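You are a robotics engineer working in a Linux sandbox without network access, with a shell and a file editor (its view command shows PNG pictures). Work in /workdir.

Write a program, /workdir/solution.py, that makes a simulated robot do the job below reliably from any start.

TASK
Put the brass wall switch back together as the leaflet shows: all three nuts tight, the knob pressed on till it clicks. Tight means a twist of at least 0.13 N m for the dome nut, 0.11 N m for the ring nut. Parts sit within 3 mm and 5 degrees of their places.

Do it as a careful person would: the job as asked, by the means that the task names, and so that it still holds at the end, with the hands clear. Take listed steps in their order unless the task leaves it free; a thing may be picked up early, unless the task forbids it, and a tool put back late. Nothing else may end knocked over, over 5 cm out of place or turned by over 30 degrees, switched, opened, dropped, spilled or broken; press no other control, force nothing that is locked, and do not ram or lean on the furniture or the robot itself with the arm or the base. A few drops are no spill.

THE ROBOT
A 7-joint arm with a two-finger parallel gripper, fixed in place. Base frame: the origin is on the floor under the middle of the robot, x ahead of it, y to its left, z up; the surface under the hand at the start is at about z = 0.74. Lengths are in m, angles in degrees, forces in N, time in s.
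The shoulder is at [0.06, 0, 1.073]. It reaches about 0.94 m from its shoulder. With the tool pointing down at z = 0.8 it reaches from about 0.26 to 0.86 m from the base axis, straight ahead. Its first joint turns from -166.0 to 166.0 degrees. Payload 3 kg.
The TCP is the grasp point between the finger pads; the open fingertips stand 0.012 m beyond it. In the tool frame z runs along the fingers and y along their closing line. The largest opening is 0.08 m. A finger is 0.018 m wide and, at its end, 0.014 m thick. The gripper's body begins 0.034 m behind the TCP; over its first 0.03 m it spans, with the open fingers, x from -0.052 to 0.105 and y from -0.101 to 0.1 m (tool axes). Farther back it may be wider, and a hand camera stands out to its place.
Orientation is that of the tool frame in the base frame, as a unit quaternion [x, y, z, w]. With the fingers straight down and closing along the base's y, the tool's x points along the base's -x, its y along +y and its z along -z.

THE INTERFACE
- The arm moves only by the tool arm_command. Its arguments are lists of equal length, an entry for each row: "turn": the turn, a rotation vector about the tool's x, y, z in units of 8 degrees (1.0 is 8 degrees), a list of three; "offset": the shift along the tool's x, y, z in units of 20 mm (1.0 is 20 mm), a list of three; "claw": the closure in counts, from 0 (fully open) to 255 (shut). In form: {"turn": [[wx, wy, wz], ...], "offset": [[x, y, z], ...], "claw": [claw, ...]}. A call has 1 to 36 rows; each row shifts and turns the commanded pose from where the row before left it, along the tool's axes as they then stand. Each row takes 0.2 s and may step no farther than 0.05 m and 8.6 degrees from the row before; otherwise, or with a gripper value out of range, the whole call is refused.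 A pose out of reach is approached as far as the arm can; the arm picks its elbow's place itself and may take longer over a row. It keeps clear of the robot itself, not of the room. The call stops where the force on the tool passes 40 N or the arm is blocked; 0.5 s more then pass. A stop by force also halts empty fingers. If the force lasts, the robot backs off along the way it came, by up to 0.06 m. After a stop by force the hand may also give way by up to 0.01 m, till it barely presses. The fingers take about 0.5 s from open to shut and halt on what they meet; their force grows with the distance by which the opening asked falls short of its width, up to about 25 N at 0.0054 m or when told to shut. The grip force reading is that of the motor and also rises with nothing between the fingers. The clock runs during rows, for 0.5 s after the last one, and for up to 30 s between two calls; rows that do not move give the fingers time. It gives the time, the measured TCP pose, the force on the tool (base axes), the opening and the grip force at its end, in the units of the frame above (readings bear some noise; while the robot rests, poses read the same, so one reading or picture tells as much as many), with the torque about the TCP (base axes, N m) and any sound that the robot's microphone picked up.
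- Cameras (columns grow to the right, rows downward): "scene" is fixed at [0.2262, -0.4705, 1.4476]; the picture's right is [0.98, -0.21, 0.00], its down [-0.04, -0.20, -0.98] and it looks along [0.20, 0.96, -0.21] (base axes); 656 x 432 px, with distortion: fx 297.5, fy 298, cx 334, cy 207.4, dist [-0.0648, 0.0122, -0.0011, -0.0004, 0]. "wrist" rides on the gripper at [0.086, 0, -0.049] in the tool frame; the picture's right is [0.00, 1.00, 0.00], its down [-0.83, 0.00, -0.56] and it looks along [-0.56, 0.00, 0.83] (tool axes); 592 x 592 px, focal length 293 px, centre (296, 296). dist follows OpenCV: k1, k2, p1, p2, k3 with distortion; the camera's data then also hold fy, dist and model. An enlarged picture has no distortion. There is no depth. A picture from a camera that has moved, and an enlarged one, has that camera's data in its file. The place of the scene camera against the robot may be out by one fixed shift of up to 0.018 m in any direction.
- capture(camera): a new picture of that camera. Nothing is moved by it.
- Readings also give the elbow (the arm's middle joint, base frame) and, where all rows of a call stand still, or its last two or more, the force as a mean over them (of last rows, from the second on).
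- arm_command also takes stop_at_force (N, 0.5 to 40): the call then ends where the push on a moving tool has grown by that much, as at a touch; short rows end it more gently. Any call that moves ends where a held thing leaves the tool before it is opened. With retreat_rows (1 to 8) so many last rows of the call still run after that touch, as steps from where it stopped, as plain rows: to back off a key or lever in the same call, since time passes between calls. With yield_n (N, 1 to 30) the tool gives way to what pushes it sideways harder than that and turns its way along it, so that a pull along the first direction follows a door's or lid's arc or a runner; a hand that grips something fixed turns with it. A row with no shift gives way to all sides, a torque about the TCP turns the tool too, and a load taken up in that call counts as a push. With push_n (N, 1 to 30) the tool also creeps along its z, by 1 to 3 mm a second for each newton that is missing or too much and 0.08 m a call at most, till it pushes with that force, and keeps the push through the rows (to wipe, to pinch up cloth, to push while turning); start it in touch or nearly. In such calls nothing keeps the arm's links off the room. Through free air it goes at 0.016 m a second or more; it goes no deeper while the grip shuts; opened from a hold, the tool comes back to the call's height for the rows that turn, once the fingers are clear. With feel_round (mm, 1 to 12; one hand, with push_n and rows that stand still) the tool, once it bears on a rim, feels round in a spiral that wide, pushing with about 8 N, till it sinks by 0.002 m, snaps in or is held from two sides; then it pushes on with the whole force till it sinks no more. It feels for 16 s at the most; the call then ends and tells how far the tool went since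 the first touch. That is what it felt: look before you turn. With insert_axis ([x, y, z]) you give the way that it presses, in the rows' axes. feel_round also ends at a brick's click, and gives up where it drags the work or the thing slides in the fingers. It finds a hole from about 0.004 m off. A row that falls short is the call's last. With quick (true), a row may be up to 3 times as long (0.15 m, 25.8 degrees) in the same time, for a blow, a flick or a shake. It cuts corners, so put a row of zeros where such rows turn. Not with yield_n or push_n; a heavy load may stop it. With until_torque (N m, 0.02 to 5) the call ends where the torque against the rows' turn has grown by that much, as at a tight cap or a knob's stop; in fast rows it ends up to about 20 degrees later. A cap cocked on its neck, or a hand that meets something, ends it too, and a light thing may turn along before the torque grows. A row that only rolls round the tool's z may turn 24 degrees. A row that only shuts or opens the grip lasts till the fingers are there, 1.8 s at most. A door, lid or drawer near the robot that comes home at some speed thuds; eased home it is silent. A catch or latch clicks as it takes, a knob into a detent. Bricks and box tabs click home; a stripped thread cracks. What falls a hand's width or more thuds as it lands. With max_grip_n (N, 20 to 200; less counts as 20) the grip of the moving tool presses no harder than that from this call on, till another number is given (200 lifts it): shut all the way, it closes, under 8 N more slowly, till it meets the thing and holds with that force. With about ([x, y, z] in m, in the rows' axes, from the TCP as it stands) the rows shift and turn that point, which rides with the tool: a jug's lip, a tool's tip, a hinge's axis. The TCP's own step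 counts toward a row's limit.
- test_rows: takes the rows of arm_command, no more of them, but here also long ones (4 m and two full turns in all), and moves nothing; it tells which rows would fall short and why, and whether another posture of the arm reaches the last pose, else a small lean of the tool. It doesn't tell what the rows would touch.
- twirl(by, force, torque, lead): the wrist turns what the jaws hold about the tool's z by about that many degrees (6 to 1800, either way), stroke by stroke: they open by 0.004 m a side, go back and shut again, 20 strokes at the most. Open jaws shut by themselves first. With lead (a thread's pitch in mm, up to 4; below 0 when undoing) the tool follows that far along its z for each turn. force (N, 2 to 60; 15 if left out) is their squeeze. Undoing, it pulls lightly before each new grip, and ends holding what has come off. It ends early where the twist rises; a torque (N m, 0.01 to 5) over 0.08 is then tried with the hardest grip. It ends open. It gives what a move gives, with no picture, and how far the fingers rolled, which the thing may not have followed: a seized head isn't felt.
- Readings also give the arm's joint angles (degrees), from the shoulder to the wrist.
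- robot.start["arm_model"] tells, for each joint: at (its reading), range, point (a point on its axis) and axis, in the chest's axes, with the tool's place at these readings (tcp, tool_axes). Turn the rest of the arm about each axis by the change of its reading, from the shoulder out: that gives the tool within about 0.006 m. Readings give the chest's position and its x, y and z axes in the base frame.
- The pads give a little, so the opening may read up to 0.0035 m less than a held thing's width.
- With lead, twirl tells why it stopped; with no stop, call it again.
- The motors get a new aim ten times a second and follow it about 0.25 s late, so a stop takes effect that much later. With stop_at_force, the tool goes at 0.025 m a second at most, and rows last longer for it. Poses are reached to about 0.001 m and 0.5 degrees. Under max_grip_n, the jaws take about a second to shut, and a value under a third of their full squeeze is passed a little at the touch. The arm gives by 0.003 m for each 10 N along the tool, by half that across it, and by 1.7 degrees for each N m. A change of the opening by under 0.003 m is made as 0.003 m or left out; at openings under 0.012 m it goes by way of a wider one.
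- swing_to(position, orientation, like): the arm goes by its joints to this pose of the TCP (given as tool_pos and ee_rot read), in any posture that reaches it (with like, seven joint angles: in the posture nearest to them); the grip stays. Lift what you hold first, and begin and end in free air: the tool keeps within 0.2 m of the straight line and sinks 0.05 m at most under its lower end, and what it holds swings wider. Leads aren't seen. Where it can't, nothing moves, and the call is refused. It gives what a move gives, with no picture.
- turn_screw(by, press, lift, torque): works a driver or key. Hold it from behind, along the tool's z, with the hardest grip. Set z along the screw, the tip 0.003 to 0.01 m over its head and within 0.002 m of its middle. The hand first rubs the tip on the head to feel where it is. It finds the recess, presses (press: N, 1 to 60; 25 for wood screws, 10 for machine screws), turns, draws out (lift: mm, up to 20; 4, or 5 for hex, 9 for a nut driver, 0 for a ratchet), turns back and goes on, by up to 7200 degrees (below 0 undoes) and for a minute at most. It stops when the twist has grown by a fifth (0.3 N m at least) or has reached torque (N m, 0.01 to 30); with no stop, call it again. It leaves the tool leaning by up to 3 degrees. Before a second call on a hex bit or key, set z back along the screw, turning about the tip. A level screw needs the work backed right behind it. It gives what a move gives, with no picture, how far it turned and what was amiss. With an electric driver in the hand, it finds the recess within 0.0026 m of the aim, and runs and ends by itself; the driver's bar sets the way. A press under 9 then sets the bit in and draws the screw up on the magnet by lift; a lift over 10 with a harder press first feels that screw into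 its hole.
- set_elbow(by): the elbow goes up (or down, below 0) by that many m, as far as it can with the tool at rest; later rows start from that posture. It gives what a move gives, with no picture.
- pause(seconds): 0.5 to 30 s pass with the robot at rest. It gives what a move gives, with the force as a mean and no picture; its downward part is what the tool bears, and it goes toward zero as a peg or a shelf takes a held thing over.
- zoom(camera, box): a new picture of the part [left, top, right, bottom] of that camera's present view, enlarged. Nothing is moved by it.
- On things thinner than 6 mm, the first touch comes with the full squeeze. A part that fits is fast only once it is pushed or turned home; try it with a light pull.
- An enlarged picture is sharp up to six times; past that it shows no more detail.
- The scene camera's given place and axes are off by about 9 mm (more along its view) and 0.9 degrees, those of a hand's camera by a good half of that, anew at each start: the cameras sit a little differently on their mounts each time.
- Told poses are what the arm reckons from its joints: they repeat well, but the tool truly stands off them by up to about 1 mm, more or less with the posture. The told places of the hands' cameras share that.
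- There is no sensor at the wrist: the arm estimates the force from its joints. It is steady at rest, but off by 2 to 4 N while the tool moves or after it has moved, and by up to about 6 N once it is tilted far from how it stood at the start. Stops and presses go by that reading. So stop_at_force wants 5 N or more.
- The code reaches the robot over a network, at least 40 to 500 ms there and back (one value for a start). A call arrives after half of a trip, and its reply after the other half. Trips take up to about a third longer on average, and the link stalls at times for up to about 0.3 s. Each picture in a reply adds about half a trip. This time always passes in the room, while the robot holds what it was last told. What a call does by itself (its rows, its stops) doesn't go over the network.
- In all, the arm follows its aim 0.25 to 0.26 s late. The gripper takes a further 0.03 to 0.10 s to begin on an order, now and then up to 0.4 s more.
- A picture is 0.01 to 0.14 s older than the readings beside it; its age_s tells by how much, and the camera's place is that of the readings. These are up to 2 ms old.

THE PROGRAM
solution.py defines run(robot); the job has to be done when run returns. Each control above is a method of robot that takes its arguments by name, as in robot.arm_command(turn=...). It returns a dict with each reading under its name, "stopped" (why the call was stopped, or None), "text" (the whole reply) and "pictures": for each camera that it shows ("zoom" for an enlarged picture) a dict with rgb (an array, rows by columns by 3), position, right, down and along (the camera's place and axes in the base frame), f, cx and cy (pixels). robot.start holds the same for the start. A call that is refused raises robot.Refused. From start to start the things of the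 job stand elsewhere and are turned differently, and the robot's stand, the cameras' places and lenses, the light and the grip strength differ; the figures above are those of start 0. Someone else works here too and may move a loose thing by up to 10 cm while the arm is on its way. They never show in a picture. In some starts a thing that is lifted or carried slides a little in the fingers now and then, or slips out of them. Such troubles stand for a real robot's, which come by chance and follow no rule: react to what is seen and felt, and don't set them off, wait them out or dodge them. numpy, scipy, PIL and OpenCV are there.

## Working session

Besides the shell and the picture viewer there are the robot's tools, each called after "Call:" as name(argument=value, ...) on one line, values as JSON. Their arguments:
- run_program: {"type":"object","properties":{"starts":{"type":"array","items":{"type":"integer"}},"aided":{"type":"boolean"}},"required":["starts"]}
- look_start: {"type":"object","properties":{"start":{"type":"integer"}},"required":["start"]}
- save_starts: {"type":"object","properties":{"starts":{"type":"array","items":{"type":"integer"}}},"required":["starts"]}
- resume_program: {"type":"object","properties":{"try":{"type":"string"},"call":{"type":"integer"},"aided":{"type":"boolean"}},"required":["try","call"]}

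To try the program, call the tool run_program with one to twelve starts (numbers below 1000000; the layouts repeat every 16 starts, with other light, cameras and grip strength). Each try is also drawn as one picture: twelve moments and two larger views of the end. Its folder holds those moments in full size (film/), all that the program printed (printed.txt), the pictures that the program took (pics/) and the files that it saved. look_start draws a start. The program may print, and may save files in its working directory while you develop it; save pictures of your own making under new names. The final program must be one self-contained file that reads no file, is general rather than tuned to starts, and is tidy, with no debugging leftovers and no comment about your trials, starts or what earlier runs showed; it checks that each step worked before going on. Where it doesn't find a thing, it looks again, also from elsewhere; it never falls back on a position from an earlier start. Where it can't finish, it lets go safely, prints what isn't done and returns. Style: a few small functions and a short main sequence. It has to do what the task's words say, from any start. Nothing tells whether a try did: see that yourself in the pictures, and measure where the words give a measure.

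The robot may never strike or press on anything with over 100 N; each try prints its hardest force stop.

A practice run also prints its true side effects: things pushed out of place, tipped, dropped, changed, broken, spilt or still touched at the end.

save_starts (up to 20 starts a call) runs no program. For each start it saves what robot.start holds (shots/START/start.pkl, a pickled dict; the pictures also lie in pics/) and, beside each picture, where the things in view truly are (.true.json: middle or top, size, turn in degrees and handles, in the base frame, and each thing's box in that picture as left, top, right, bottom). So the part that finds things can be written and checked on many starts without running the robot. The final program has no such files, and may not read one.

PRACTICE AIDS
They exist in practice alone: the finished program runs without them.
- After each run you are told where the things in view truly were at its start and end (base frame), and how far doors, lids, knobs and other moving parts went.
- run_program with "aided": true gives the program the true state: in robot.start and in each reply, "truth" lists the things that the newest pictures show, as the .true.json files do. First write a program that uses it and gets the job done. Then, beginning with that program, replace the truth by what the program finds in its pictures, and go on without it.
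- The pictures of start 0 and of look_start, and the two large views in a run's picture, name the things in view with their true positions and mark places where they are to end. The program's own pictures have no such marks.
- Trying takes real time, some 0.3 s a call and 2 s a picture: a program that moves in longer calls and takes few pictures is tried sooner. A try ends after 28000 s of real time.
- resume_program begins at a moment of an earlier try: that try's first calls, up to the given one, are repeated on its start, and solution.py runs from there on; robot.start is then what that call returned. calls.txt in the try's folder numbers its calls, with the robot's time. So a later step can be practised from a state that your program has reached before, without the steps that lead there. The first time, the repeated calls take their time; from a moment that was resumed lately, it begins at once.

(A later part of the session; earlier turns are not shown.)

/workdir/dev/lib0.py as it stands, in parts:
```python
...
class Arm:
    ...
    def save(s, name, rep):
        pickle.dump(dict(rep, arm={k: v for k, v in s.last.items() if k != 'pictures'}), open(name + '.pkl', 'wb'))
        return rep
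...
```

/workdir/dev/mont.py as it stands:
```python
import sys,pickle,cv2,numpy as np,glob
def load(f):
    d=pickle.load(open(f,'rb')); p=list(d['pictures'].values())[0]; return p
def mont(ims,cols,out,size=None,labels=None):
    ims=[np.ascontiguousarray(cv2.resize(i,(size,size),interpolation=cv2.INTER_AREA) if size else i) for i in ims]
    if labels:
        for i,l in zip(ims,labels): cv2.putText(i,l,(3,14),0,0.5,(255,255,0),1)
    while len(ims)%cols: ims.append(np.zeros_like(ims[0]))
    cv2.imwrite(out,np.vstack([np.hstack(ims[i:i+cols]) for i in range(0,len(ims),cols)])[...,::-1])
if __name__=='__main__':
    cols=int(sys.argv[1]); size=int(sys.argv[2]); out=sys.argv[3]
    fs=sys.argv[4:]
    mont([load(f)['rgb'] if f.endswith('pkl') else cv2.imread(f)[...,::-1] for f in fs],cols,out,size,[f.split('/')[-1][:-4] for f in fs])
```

View /workdir/tmp/a.png

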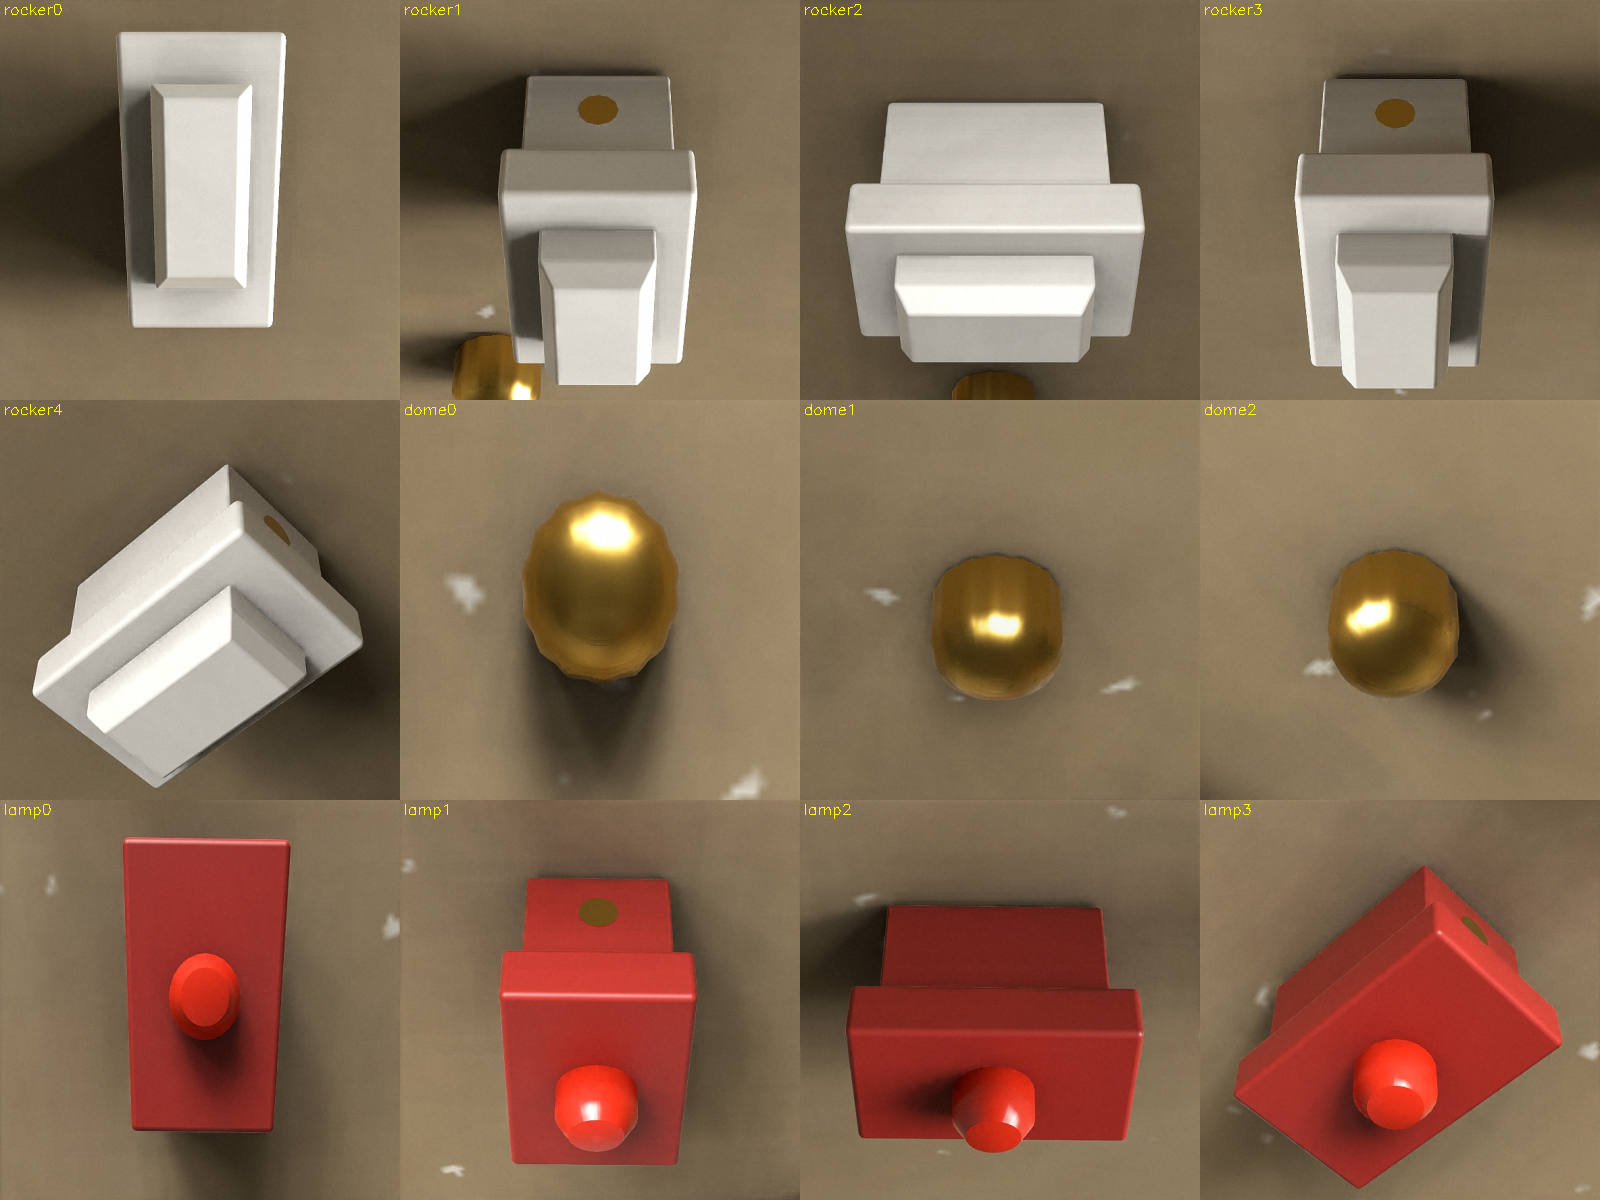

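View /workdir/tmp/b.png

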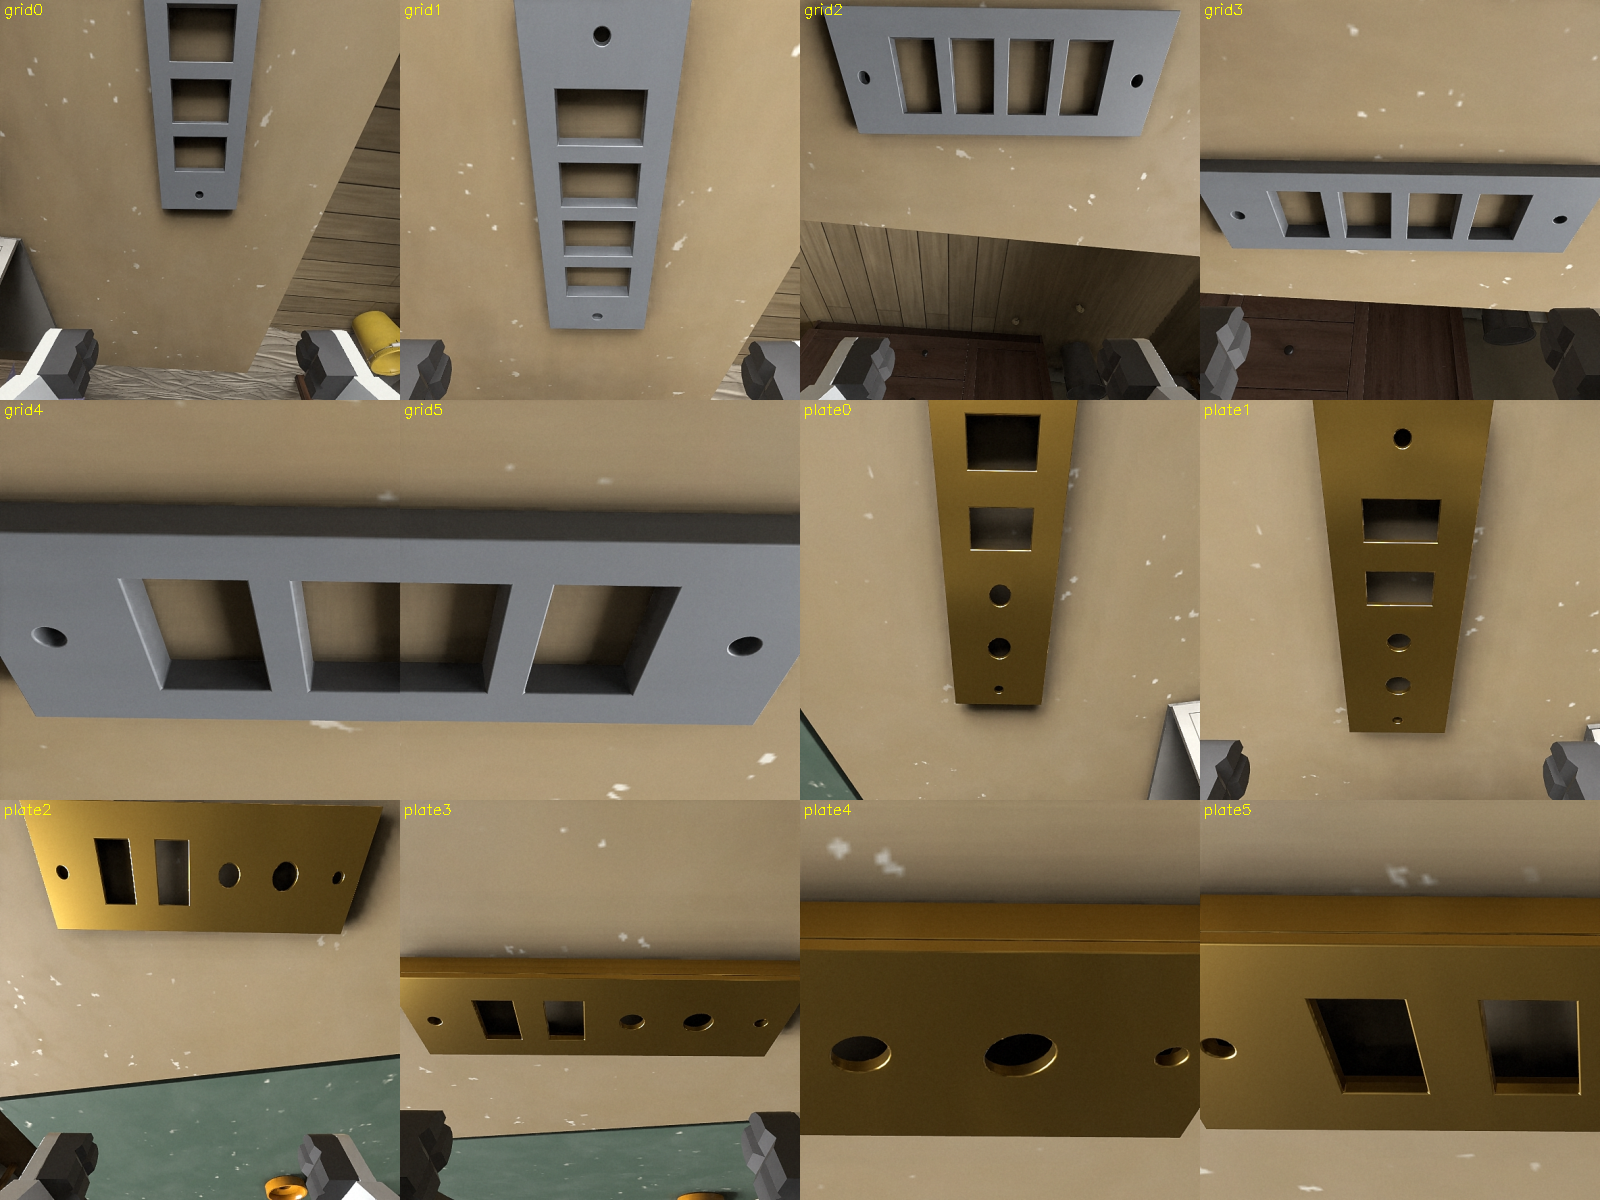

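View /workdir/tmp/c.png

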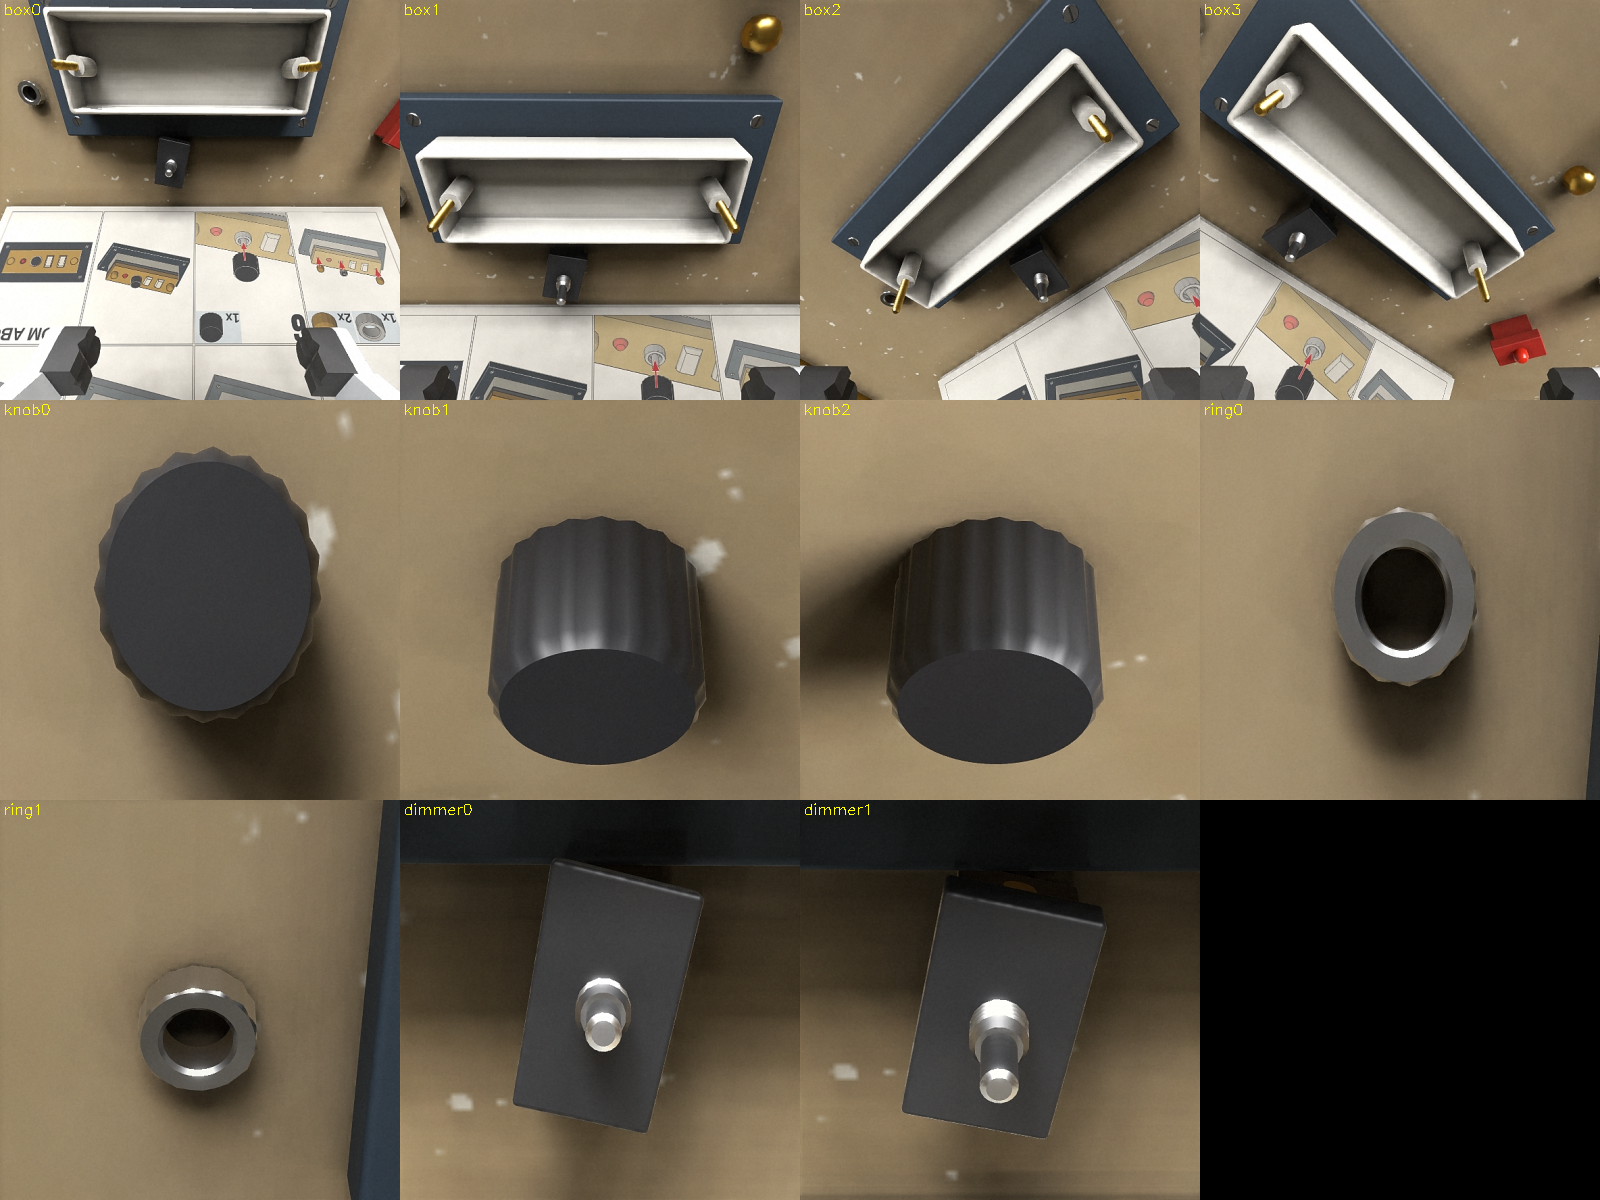

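```bash
cd /workdir; cat > dev/cal0.py <<'E'
import pickle,glob,cv2,numpy as np,sys
from scipy.spatial.transform import Rotation as Rot
from scipy.optimize import least_squares
np.set_printoptions(precision=4,suppress=True,linewidth=160)
def load(f):
    d=pickle.load(open(f,'rb')); p=list(d['pictures'].values())[0]; p['arm']=d.get('arm'); return p
def camRT(p,h):
    R=np.stack([p['right'],p['down'],p['along']],1); R=Rot.from_matrix(R).as_matrix()
    return R@Rot.from_rotvec(h[3:6]).as_matrix(), p['position']+R@h[:3]
def proj(p,h,P):
    R,t=camRT(p,h); q=(P-t)@R; f=p['f']*(1+h[7]) if len(h)>7 else p['f']
    return np.stack([p['cx']+f*q[...,0]/q[...,2],p['cy']+f*q[...,1]/q[...,2]],-1)
def back(p,h,uv,z):
    R,t=camRT(p,h); f=p['f']*(1+h[7]) if len(h)>7 else p['f']
    d=np.stack([(uv[...,0]-p['cx'])/f,(uv[...,1]-p['cy'])/f,np.ones(uv.shape[:-1])],-1)@R.T
    return t+d*((z-t[2])/d[...,2])[...,None]
def ortho(p,h,z,c,half,res):
    g=np.arange(-half,half,res); X,Y=np.meshgrid(c[0]+g,c[1]+g)
    P=np.stack([X,Y,np.full_like(X,z)],-1); uv=proj(p,h,P).astype(np.float32)-0.5
    R,t=camRT(p,h); uv[((P-t)@R)[...,2]<0.01]=-1
    return cv2.remap(p['rgb'],uv[...,0],uv[...,1],cv2.INTER_CUBIC)
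def specks(p):
    g=p['rgb'].astype(np.float32); b=g[...,2]
    bg=cv2.medianBlur(p['rgb'],15).astype(np.float32)
    d=cv2.GaussianBlur(b-bg[...,2],(0,0),0.7)
    tab=(bg[...,0]>bg[...,2]*1.25)&(bg[...,0]>90)&(bg[...,0]<bg[...,2]*2)
    sd=cv2.blur(np.abs(cv2.Laplacian(cv2.GaussianBlur(bg[...,1],(0,0),2),-1)),(9,9))
    n,lab,st,cen=cv2.connectedComponentsWithStats((d>12).astype(np.uint8))
    out=[]
    for i in range(1,n):
        x,y,w,hh,a=st[i]
        if a<3 or a>60 or x<5 or y<5 or x+w>587 or y+hh>587: continue
        if not tab[y-4:y+hh+4,x-4:x+w+4].all() or sd[y,x]>0.25: continue
        m=lab[y:y+hh,x:x+w]==i; W=(d[y:y+hh,x:x+w]-10)*m; yy,xx=np.mgrid[y:y+hh,x:x+w]
        out.append([(W*xx).sum()/W.sum()+.5,(W*yy).sum()/W.sum()+.5])
    return np.array(out)
if __name__=='__main__':
    ps=[load(f) for f in sorted(glob.glob(sys.argv[1]+'/cal*.pkl'))]
    for p in ps[:6]:
        R=Rot.from_quat(p['arm']['ee_rot']); print(R.inv().apply(p['position']-p['arm']['tool_pos']),R.inv().apply(p['along']))
    S=[specks(p) for p in ps]; print([len(s) for s in S])
    from scipy.spatial import cKDTree
    h=np.zeros(8);h[6]=0.74
    for tol,idx in[(0.012,[0,1,4,5,8]),(0.006,[0,1,2,3,4,5,6,8,9]),(0.004,range(14)),(0.002,range(14)),(0.0015,range(14))]:
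        W=[back(p,h,s,h[6])[:,:2] for p,s in zip(ps,S)]
        M=[]
        for i in idx:
            for j in idx:
                if j<=i: continue
                d,k=cKDTree(W[j]).query(W[i]); d2,k2=cKDTree(W[i]).query(W[j])
                ok=(d<tol)&(k2[k]==np.arange(len(k)))&(np.linalg.norm(W[i]-[.36,.44],axis=1)<0.25)
                M.append((i,j,np.nonzero(ok)[0],k[ok]))
        def res(h,raw=False):
            W=[back(p,h,s,h[6])[:,:2] for p,s in zip(ps,S)]
            r=[(W[i][a]-W[j][b])*1000 for i,j,a,b in M]
            return r if raw else np.concatenate(r).ravel()
        o=least_squares(res,h,loss='cauchy',f_scale=tol*200,x_scale=0.001); h=o.x
        print(tol,len(o.fun),np.median(np.abs(o.fun)),h[:3]*1000,np.degrees(h[3:6]),h[6],h[7])
    r=res(h,True)
    for (i,j,a,b),x in zip(M,r):
        if i==0: print(i,j,len(x),np.median(x,0))
    np.save(sys.argv[1]+'/h.npy',h)
E
python3 dev/cal0.py runs/005_start0
```

```text
[ 0.0858  0.0003 -0.0483] [-0.5631  0.0008  0.8263]
[ 0.0863  0.0002 -0.0481] [-0.5628  0.0018  0.8265]
[ 0.0858  0.0003 -0.0482] [-0.5629 -0.0005  0.8265]
[ 0.0858  0.0001 -0.0482] [-0.5623 -0.0003  0.827 ]
[ 0.0862  0.0004 -0.0484] [-0.5622 -0.0004  0.827 ]
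[ 0.0858  0.0001 -0.0481] [-0.5632 -0.0013  0.8263]
[62, 44, 61, 45, 68, 52, 70, 56, 52, 53, 42, 49, 50, 54]
0.012 594 0.14348947192180384 [ -1.1348 -75.085  -39.2152] [ 0.1973  0.4267 -0.5474] 0.7390534304907082 -0.00405119469441295
0.006 740 0.1806988496569628 [ -1.1998 -72.912  -37.8958] [ 0.2045  0.4251 -0.5594] 0.7390093323297973 -0.0027158796700874352
0.004 796 0.20228171161584818 [ -1.0662 -72.0971 -37.4306] [ 0.2363  0.4338 -0.55  ] 0.7390068355648635 -0.0017268398272289496
0.002 716 0.16662960170610308 [ -1.3739 -72.0879 -37.3023] [ 0.2253  0.4775 -0.5343] 0.739096790188051 -0.002860958082892269
0.0015 702 0.16008790852922727 [ -1.3672 -72.0813 -37.2914] [ 0.227   0.4751 -0.5413] 0.739112477561157 -0.003156956415028123
0 1 31 [0.0722 0.124 ]
0 2 0 [nan nan]
0 3 0 [nan nan]
0 4 40 [-0.0709  0.2465]
0 5 30 [-0.322   0.1016]
0 6 0 [nan nan]
0 7 0 [nan nan]
0 8 28 [-0.0093  0.0993]
0 9 0 [nan nan]
0 10 0 [nan nan]
0 11 0 [nan nan]
0 12 0 [nan nan]
0 13 0 [nan nan]
numpy/_core/fromnumeric.py:3860: RuntimeWarning: Mean of empty slice.
  return _methods._mean(a, axis=axis, dtype=dtype,
numpy/_core/_methods.py:136: RuntimeWarning: invalid value encountered in divide
  ret = um.true_divide(
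```

```bash
cd /workdir; python3 - <<'E'
import re
s=open('dev/cal0.py').read()
s=s.replace("return r if raw else np.concatenate(r).ravel()","return r if raw else np.concatenate([np.concatenate(r).ravel(),h[:3]*30,h[3:6]*10,[h[7]*100]])")
s=s.replace("[(0.012,[0,1,4,5,8]),(0.006,[0,1,2,3,4,5,6,8,9]),","[(0.012,[0,1,4,5,8]),(0.010,[0,1,2,3,4,5,6,8,9]),(0.006,[0,1,2,3,4,5,6,8,9]),")
open('dev/cal0.py','w').write(s)
E
python3 dev/cal0.py runs/005_start0 2>&1 | tail -20
```

```text
[62, 44, 61, 45, 68, 52, 70, 56, 52, 53, 42, 49, 50, 54]
0.012 601 0.1639358955431991 [ -1.3495 -38.3402 -14.4343] [ 0.2083  0.406  -0.5045] 0.7392326852771335 -0.0034996797002067905
0.01 1145 0.4885769805873519 [ -0.2559 -35.9823 -13.9354] [ 0.3466  0.3414 -0.6373] 0.7390189188465444 0.0016711624552439705
0.006 865 0.2670053708284381 [ -0.7477 -36.7142 -13.4821] [ 0.2417  0.345  -0.5608] 0.7392635217168414 -0.0034316142983605987
0.004 875 0.23935608189523672 [ -1.3413 -36.9824 -13.4312] [ 0.2308  0.4284 -0.4817] 0.7392553654794668 -0.002906615342281258
0.002 707 0.18083151619185944 [ -1.3655 -36.7207 -13.3176] [ 0.2315  0.4247 -0.497 ] 0.7392651485269879 -0.0029638935893227998
0.0015 695 0.17731138446586137 [ -1.511  -36.8404 -13.3762] [ 0.2242  0.4375 -0.4989] 0.7392624922400944 -0.0029664338637392395
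0 1 30 [0.0991 0.1168]
0 2 0 [nan nan]
0 3 0 [nan nan]
0 4 42 [-0.0547  0.3016]
0 5 31 [-0.318   0.1773]
0 6 1 [0.6459 0.9214]
0 7 1 [-1.3496  0.0031]
0 8 27 [-0.0188  0.1025]
0 9 0 [nan nan]
0 10 0 [nan nan]
0 11 0 [nan nan]
0 12 0 [nan nan]
0 13 0 [nan nan]
```

```bash
cd /workdir; python3 - <<'E'
s=open('dev/cal0.py').read()
s=s.replace("o=least_squares(res,h,loss='cauchy',f_scale=tol*200,x_scale=0.001); h=o.x","""for it in range(8):
            r=res(h); J=np.stack([(res(h+e)-r)/1e-5 for e in np.eye(8)*1e-5],1)
            w=1/(1+(r/(tol*200))**2); w[-7:]=100*(tol*200)**2
            h=h-np.linalg.solve(J.T@(J*w[:,None]),J.T@(w*r))
        class o: fun=res(h)""").replace("h[:3]*30,h[3:6]*10,[h[7]*100]","h[:3]*200,h[3:6]*100,[h[7]*100]")
open('dev/cal0.py','w').write(s)
E
python3 dev/cal0.py runs/005_start0 2>&1 | tail -19
```

```text
0.012 601 0.8395735822684935 [ 0.5045 -1.4739  2.1846] [ 0.0974  0.0645 -0.0451] 0.7415319933656661 0.0013562649880974613
0.01 2223 0.33057917635131995 [ 0.3397 -3.4254  4.4004] [ 0.1902  0.0963 -0.1645] 0.7398215963766999 0.002500072707605113
0.006 2221 0.25303200985443697 [ 0.1551 -3.9806  5.9796] [ 0.1897  0.1559 -0.2545] 0.7394446121537 0.0024724045864520255
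0.004 5143 0.18997328786118928 [-0.2217 -4.2852  7.7525] [ 0.1944  0.2451 -0.3632] 0.7392467490074844 0.0014655285017177208
0.002 5121 0.17966578299843938 [-0.2568 -4.3689  8.2855] [ 0.2014  0.2604 -0.3864] 0.7391550096285597 0.0004393199002413193
0.0015 5107 0.17914850884154232 [-0.2623 -4.3909  8.4138] [ 0.2029  0.2633 -0.3914] 0.7391289589504783 0.0001751148227021627
0 1 30 [0.334  0.0723]
0 2 42 [-0.0215 -0.0116]
0 3 33 [-0.2751  0.2172]
0 4 42 [0.0778 0.3915]
0 5 31 [-0.1066  0.0047]
0 6 36 [0.1802 0.2189]
0 7 25 [0.1177 0.1411]
0 8 27 [ 0.1702 -0.0736]
0 9 32 [ 0.283  -0.0338]
0 10 28 [ 0.1066 -0.0041]
0 11 34 [0.0378 0.1142]
0 12 31 [-0.1289 -0.0746]
0 13 27 [-0.0523  0.2648]
```

```bash
cd /workdir; sed -i 's/w\[-7:\]=100\*(tol\*200)\*\*2/w[-7:]=100*(tol*200)**2 if tol>0.003 else 0.1/' dev/cal0.py; python3 dev/cal0.py runs/005_start0 2>&1 | grep ^0.0015; cat > tmp/tri.py <<'E'
import sys; sys.path.insert(0,'dev')
from cal0 import *
R='runs/005_start0/'; h=np.load(R+'h.npy')
def tri(obs):
    A=np.zeros((3,3));b=np.zeros(3)
    for n,u,v in obs:
        p=load(R+n+'.pkl'); Rm,t=camRT(p,h); d=Rm@np.array([(u*1.48-p['cx'])/p['f'],(v*1.48-p['cy'])/p['f'],1]); d/=np.linalg.norm(d)
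        M=np.eye(3)-np.outer(d,d); A+=M;b+=M@t
    return np.linalg.solve(A,b)
P={}
for k,o in dict(studL=[('box1',32,229),('box2',96,310),('box3',58,110)],studR=[('box1',336,229),('box2',309,137),('box3',287,299)],
  bossL=[('box1',50,203),('box2',107,276),('box3',77,96)],bossR=[('box1',319,203),('box2',293,117),('box3',278,262)],
  rimFR=[('box1',326,242),('box2',342,144),('box3',258,299)],rimNL=[('box1',17,157),('box2',61,266),('box3',99,34)],
  baseNR=[('box1',381,101),('box3',354,232)],screwNL=[('box1',14,121),('box2',53,241)],screwNR=[('box1',356,121),('box2',270,13),('box3',333,230)],baseFR=[('box2',379,125),('box0',313,134)]).items():
    P[k]=tri(o)
c=(P['studL']+P['studR'])/2; ax=P['studL']-P['studR']; a=np.arctan2(ax[1],ax[0]); print(c,np.degrees(a))
for k,v in P.items(): print(k,Rot.from_euler('z',-a).apply(v-[c[0],c[1],h[6]])*1000)
E
python3 tmp/tri.py
```

```text
0.0015 5105 0.1766656760303631 [-0.2745 -4.4031  8.6957] [ 0.2091  0.269  -0.4007] 0.7391054857462472 -0.0005749184748879032
[0.4874 0.4321 0.807 ] -44.95621845536821
studL [76.4277  0.     67.6857]
studR [-76.4277   0.      68.1165]
bossL [76.9233  0.7016 39.0927]
bossR [-76.3615   0.0223  38.1213]
rimFR [-85.4645  25.5304  44.7921]
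rimNL [ 84.0052 -28.829   45.348 ]
baseNR [-108.0764  -48.9994   15.8777]
screwNL [ 97.2256 -38.8631  15.3553]
screwNR [-97.7979 -38.522   14.4473]
baseFR [-108.4167   46.8277   17.6204]
```

```bash
cd /workdir; cat > dev/geo.py <<'E'
"""dev tool: fit part dimensions (mm) to calibrated pictures"""
import sys; sys.path.insert(0,'dev')
from cal0 import *
from scipy.spatial import ConvexHull
from scipy.ndimage import map_coordinates
from mont import mont
def rect(a,b,z,x=0,y=0): return np.array([[x+a/2,y+b/2,z],[x-a/2,y+b/2,z],[x-a/2,y-b/2,z],[x+a/2,y-b/2,z]],float)
def circ(d,z,x=0,y=0,n=32):
    t=np.arange(n)*2*np.pi/n; return np.stack([x+d/2*np.cos(t),y+d/2*np.sin(t),np.full(n,float(z))],1)
def loop(v): return np.stack([v,np.roll(v,-1,0)],1)
def block(a,b,z0,z1,a1=None,b1=None):
    lo,hi=rect(a,b,z0),rect(a1 or a,b1 or b,z1)
    return dict(v=np.vstack([lo,hi]),e=np.concatenate([loop(lo),loop(hi),np.stack([lo,hi],1)]),round=False)
def lathe(prof,x=0,y=0,rims=()):
    v=np.vstack([circ(d,z,x,y) for d,z in prof])
    return dict(v=v,e=np.concatenate([loop(circ(*prof[i],x,y)) for i in rims]) if rims else np.zeros((0,2,3)),round=True)
def mark(v): return dict(v=None,e=loop(v),round=False)
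def allv(S): return np.vstack([s['v'] for s in S if s['v'] is not None]+[s['e'].reshape(-1,3) for s in S])
def toW(q,V): return Rot.from_euler('z',q[2],degrees=True).apply(V/1000)+[q[0]/1000,q[1]/1000,q[3]/1000]
def samples(S,q,p,h,step=5):
    V=allv(S); uv=proj(p,h,toW(q,V)); I=[];o=0
    for s in S:
        if s['v'] is None: continue
        n=len(s['v'])
        if s['round']:
            k=cv2.convexHull(uv[o:o+n].astype(np.float32),returnPoints=False).ravel()+o; I.append(np.stack([k,np.roll(k,-1)],1))
        o+=n
    I.append(np.arange(o,len(V)).reshape(-1,2)); I=np.vstack(I)
    L=np.linalg.norm(uv[I[:,1]]-uv[I[:,0]],axis=1); c=np.concatenate([[0],np.cumsum(L)]); t=np.arange(step/2,c[-1],step)
    k=np.searchsorted(c,t)-1; w=(t-c[k])/L[k]; I=I[k]
    P=V[I[:,0]]*(1-w[:,None])+V[I[:,1]]*w[:,None]
    C=Rot.from_euler('z',-q[2],degrees=True).apply(camRT(p,h)[1]*1000-[q[0],q[1],q[3]])
    vis=np.ones(len(P),bool)
    for s in S:
        if s['v'] is None or s.get('open'): continue
        E=ConvexHull(s['v']).equations; a=P@E[:,:3].T+E[:,3]+0.08; b=(C-P)@E[:,:3].T
        tt=-a/np.where(np.abs(b)<1e-9,1e-9,b)
        vis&=~(np.maximum(np.where(b<0,tt,0).max(1),0)<np.where(b>=0,tt,1).min(1))
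    d=uv[I[:,1]]-uv[I[:,0]]; N=np.stack([d[:,1],-d[:,0]],1)/np.linalg.norm(d,axis=1)[:,None]
    u=proj(p,h,toW(q,P)); vis&=(u>3).all(1)&(u<589).all(1)
    return I[vis],w[vis],N[vis],u[vis]
def edges(p,u,N,L):
    if 'g' not in p: p['g']=cv2.GaussianBlur(np.sqrt(p['rgb'].astype(np.float32)+4),(0,0),0.7)
    s=np.arange(-L-1,L+1.01,0.5); T=N[:,::-1]*[1,-1]; pr=0
    for k in(-1.5,0,1.5):
        X=(u[:,None]+k*T[:,None]+s[None,:,None]*N[:,None]-0.5).astype(np.float32)
        pr=pr+cv2.remap(p['g'],X[...,0],X[...,1],cv2.INTER_LINEAR,borderMode=cv2.BORDER_REPLICATE)/3
    g=np.linalg.norm(pr[:,2:]-pr[:,:-2],axis=2); s=s[1:-1]
    pk=(g[:,1:-1]>=g[:,2:])&(g[:,1:-1]>=g[:,:-2])
    k=(np.sqrt(g[:,1:-1])*pk*np.exp(-0.5*(s[1:-1]/(0.7*L))**2)).argmax(1)+1; i=np.arange(len(k))
    a,b,c=g[i,k-1],g[i,k],g[i,k+1]; d=s[k]+0.5*np.clip(0.5*(a-c)/(a-2*b+c-1e-9),-.5,.5)
    return d,np.clip((b-0.08)/0.4,0,1)*pk.any(1)
def fit(make,g0,q0,names,run,fixed=(),Ls=(14,10,7,5,4,3,3),out=None,shift=0.3):
    h=np.load(run+'h.npy'); ps=[load(run+n+'.pkl') for n in names]; keys=[k for k in g0 if k not in fixed]
    x=np.concatenate([q0,[g0[k] for k in keys],np.zeros(3*len(ps))]); x0=x.copy(); nk=len(keys)
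    def un(x): 
        class G: pass
        g=G(); g.__dict__.update(g0); g.__dict__.update(zip(keys,x[4:4+nk])); return make(g),[x[:4]+np.insert(x[4+nk+3*i:7+nk+3*i],2,0) for i in range(len(ps))]
    for n,L in enumerate(Ls):
        S,qs=un(x); M=[]
        for p,q in zip(ps,qs):
            I,w,N,u=samples(S,q,p,h); d,c=edges(p,u,N,L); M.append((I,w,N,u+d[:,None]*N,c))
        def res(x):
            S,qs=un(x); V=allv(S)
            return np.concatenate([((proj(p,h,toW(q,V[I[:,0]]*(1-w[:,None])+V[I[:,1]]*w[:,None]))-t)*N).sum(1) for p,q,(I,w,N,t,c) in zip(ps,qs,M)])
        r=res(x); J=np.stack([(res(x+e)-r)/1e-3 for e in np.eye(len(x))*1e-3],1); c=np.concatenate([m[4] for m in M]); dx=np.zeros(len(x))
        pr=np.concatenate([[.01,.01,.01,30],np.full(nk,0.3 if n>1 else 30),np.full(3*len(ps),10/shift**2)])
        for it in range(10):
            W=c/(1+((r+J@dx)/(L/4))**2); dx=-np.linalg.solve(J.T@(J*W[:,None])+np.diag(pr),J.T@(W*r)+pr*(x-x0))
        x=x+dx
    print('pose',x[:4],'med',np.median(np.abs(r)),{k:round(float(v),2) for k,v in zip(keys,x[4:])},'shift',np.abs(x[4+nk:]).max())
    ims=[]; S,qs=un(x)
    for p,q in zip(ps,qs):
        im=p['rgb'].copy()
        for u in samples(S,q,p,h)[3]: cv2.circle(im,tuple(((u-.5)*16).astype(int)),14,(0,255,0),-1,cv2.LINE_AA,4)
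        ims.append(im)
    return ims
if __name__=='__main__':
    R='runs/005_start0/'; Z=739.1; ims=[]
    ims+=fit(lambda g:[block(g.a,g.b,0,g.z1),block(g.A,g.B,g.z1,g.z2),block(g.c,g.d,g.z2,g.z3),block(g.c,g.d,g.z3,g.z4,g.e,g.f)],dict(a=22,b=34,z1=22,A=27,B=42,z2=30,c=15,d=28,z3=35,z4=38,e=12,f=25),[308,387,-137,Z],[f'rocker{i}' for i in range(5)],R)[1:3]
    ims+=fit(lambda g:[block(g.a,g.b,0,g.z1),block(g.A,g.B,g.z1,g.z2),lathe([(g.c,g.z2),(g.c,g.z3),(g.e,g.z4)],rims=(0,2))],dict(a=22,b=34,z1=22,A=27,B=42,z2=30,c=11,z3=35,z4=38,e=7),[380,591,115,Z],[f'lamp{i}' for i in range(4)],R)[1:3]
    ims+=fit(lambda g:[block(g.A,g.B,22,30),lathe([(g.c,30),(g.c,g.z3),(g.c-1.5,g.z3+.8)],rims=(0,2)),lathe([(g.d,g.z3),(g.d,g.z5),(g.e,g.z4)],rims=(2,))],dict(A=27,B=42,c=10,z3=40,z4=51,z5=50,d=6,e=4),[551,470,-57,Z],[f'dimmer{i}' for i in range(2)],R)[1:]
    ims+=fit(lambda g:[lathe([(g.D,0),(g.D,g.z1)]+[(g.D*np.cos(t),g.z1+(g.z2-g.z1)*np.sin(t)) for t in np.arange(1,7)*.25])],dict(D=17.6,z1=9,z2=15),[279,448,0,Z],[f'dome{i}' for i in range(3)],R)[1:2]
    ims+=fit(lambda g:[lathe([(g.D,0),(g.D,g.z1),(g.d,g.z2)],rims=(2,))],dict(D=26.4,z1=18,z2=20,d=24),[566,188,0,Z],[f'knob{i}' for i in range(3)],R)[1:2]
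    ims+=fit(lambda g:[lathe([(g.D,0),(g.D,g.z1)],rims=(1,)),mark(circ(g.d,g.z1)),mark(circ(g.d2,g.z2))],dict(D=17.6,z1=8,d=12,d2=10.4,z2=7),[596,348,0,Z],[f'ring{i}' for i in range(2)],R)[1:]
    ims+=fit(lambda g:[block(g.A,g.B,0,g.z)]+[mark(rect(g.a,g.b,g.z,k*g.p)) for k in(-1.5,-.5,.5,1.5)]+[mark(circ(g.d,g.z,k*g.s)) for k in(-1,1)],dict(A=176,B=58,z=8,a=22,b=35,p=29,d=7,s=76),[227,677,51,Z],[f'grid{i}' for i in range(6)],R,Ls=(8,8,7,5,4,3,3))[4:5]
    ims+=fit(lambda g:[block(g.A,g.B,0,g.z)]+[mark(rect(g.a,g.b,g.z,k*g.p)) for k in(-1.5,-.5)]+[mark(circ(g.d,g.z,k*g.s)) for k in(-1,1)]+[mark(circ(g.d1,g.z,g.x1)),mark(circ(g.d2,g.z,g.x2))],dict(A=176,B=58,z=12,a=17,b=30,p=29,d=7,s=76,d1=11,d2=13,x1=14.5,x2=43.5),[719,221,36,Z],[f'plate{i}' for i in range(6)],R,Ls=(8,8,7,5,4,3,3))[2:5:2]
    ims+=fit(lambda g:[block(g.A,g.B,0,g.z),block(g.a,g.b,g.z,g.z1),mark(rect(g.a2,g.b2,g.z1))]+[lathe([(g.d,g.z1),(g.d,g.z2-1),(g.d-2,g.z2)],k*g.s) for k in(-1,1)]+[mark(circ(g.sd,g.z+.5,i*g.sx,j*g.sy)) for i in(-1,1) for j in(-1,1)],dict(A=216,B=98,z=15,a=174,b=57,z1=45,a2=168,b2=51,d=5,z2=70,s=76,sd=8,sx=98,sy=39),[487.4,432.1,-45,Z],[f'box{i}' for i in range(4)],R,Ls=(5,5,4,4,3,3,2))[1:2]
    mont(ims,4,'tmp/a.png',450)
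E
python3 dev/geo.py
```

```text
pose [ 307.8575  386.9884 -136.8282  740.4859] med 0.4220537021755946 {'a': 22.01, 'b': 33.89, 'z1': 19.29, 'A': 26.91, 'B': 41.86, 'z2': 27.17, 'c': 15.98, 'd': 27.82, 'z3': 33.37, 'z4': 36.55, 'e': 11.49, 'f': 24.11} shift 0.49409464869911784
pose [380.0679 591.9015 114.3978 740.2274] med 0.4822242874652305 {'a': 21.7, 'b': 34.05, 'z1': 19.1, 'A': 26.84, 'B': 41.74, 'z2': 27.27, 'c': 11.95, 'z3': 32.84, 'z4': 35.67, 'e': 8.03} shift 0.3497872861016308
pose [549.7883 469.9086 -56.847  738.9003] med 0.3769419193267872 {'A': 26.84, 'B': 41.31, 'c': 9.52, 'z3': 38.94, 'z4': 52.94, 'z5': 51.92, 'd': 6.02, 'e': 3.95} shift 0.24504524258092275
pose [278.6469 447.9553   5.9382 739.8602] med 0.8045475035905609 {'D': 17.73, 'z1': 8.27, 'z2': 14.73} shift 0.29881185311601366
pose [565.5176 188.6526   3.937  739.4624] med 0.32482872903348564 {'D': 26.82, 'z1': 16.95, 'z2': 19.89, 'd': 24.08} shift 0.265415770848046
pose [595.7828 348.6855   0.7395 739.1147] med 0.4835275048390109 {'D': 17.5, 'z1': 8.24, 'd': 10.68, 'd2': 10.4, 'z2': 7.0} shift 0.17928540655108754
pose [226.4305 677.2152  50.5487 738.5725] med 0.3086076602339625 {'A': 176.3, 'B': 57.83, 'z': 8.31, 'a': 20.62, 'b': 35.02, 'p': 30.25, 'd': 6.07, 's': 76.13} shift 0.292746945836888
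pose [718.6229 221.2082  35.3859 739.2336] med 0.28560029715298485 {'A': 175.81, 'B': 57.65, 'z': 12.19, 'a': 17.35, 'b': 29.42, 'p': 30.94, 'd': 5.95, 's': 75.89, 'd1': 11.31, 'd2': 13.33, 'x1': 15.44, 'x2': 46.34} shift 0.20898392109462388
pose [487.4852 432.3242 -45.0891 738.8855] med 0.3566567450761887 {'A': 219.67, 'B': 98.68, 'z': 14.37, 'a': 175.43, 'b': 55.43, 'z1': 43.41, 'a2': 170.05, 'b2': 55.42, 'd': 4.15, 'z2': 69.53, 's': 76.16, 'sd': 7.35, 'sx': 98.21, 'sy': 38.09} shift 0.3100755329010631
```

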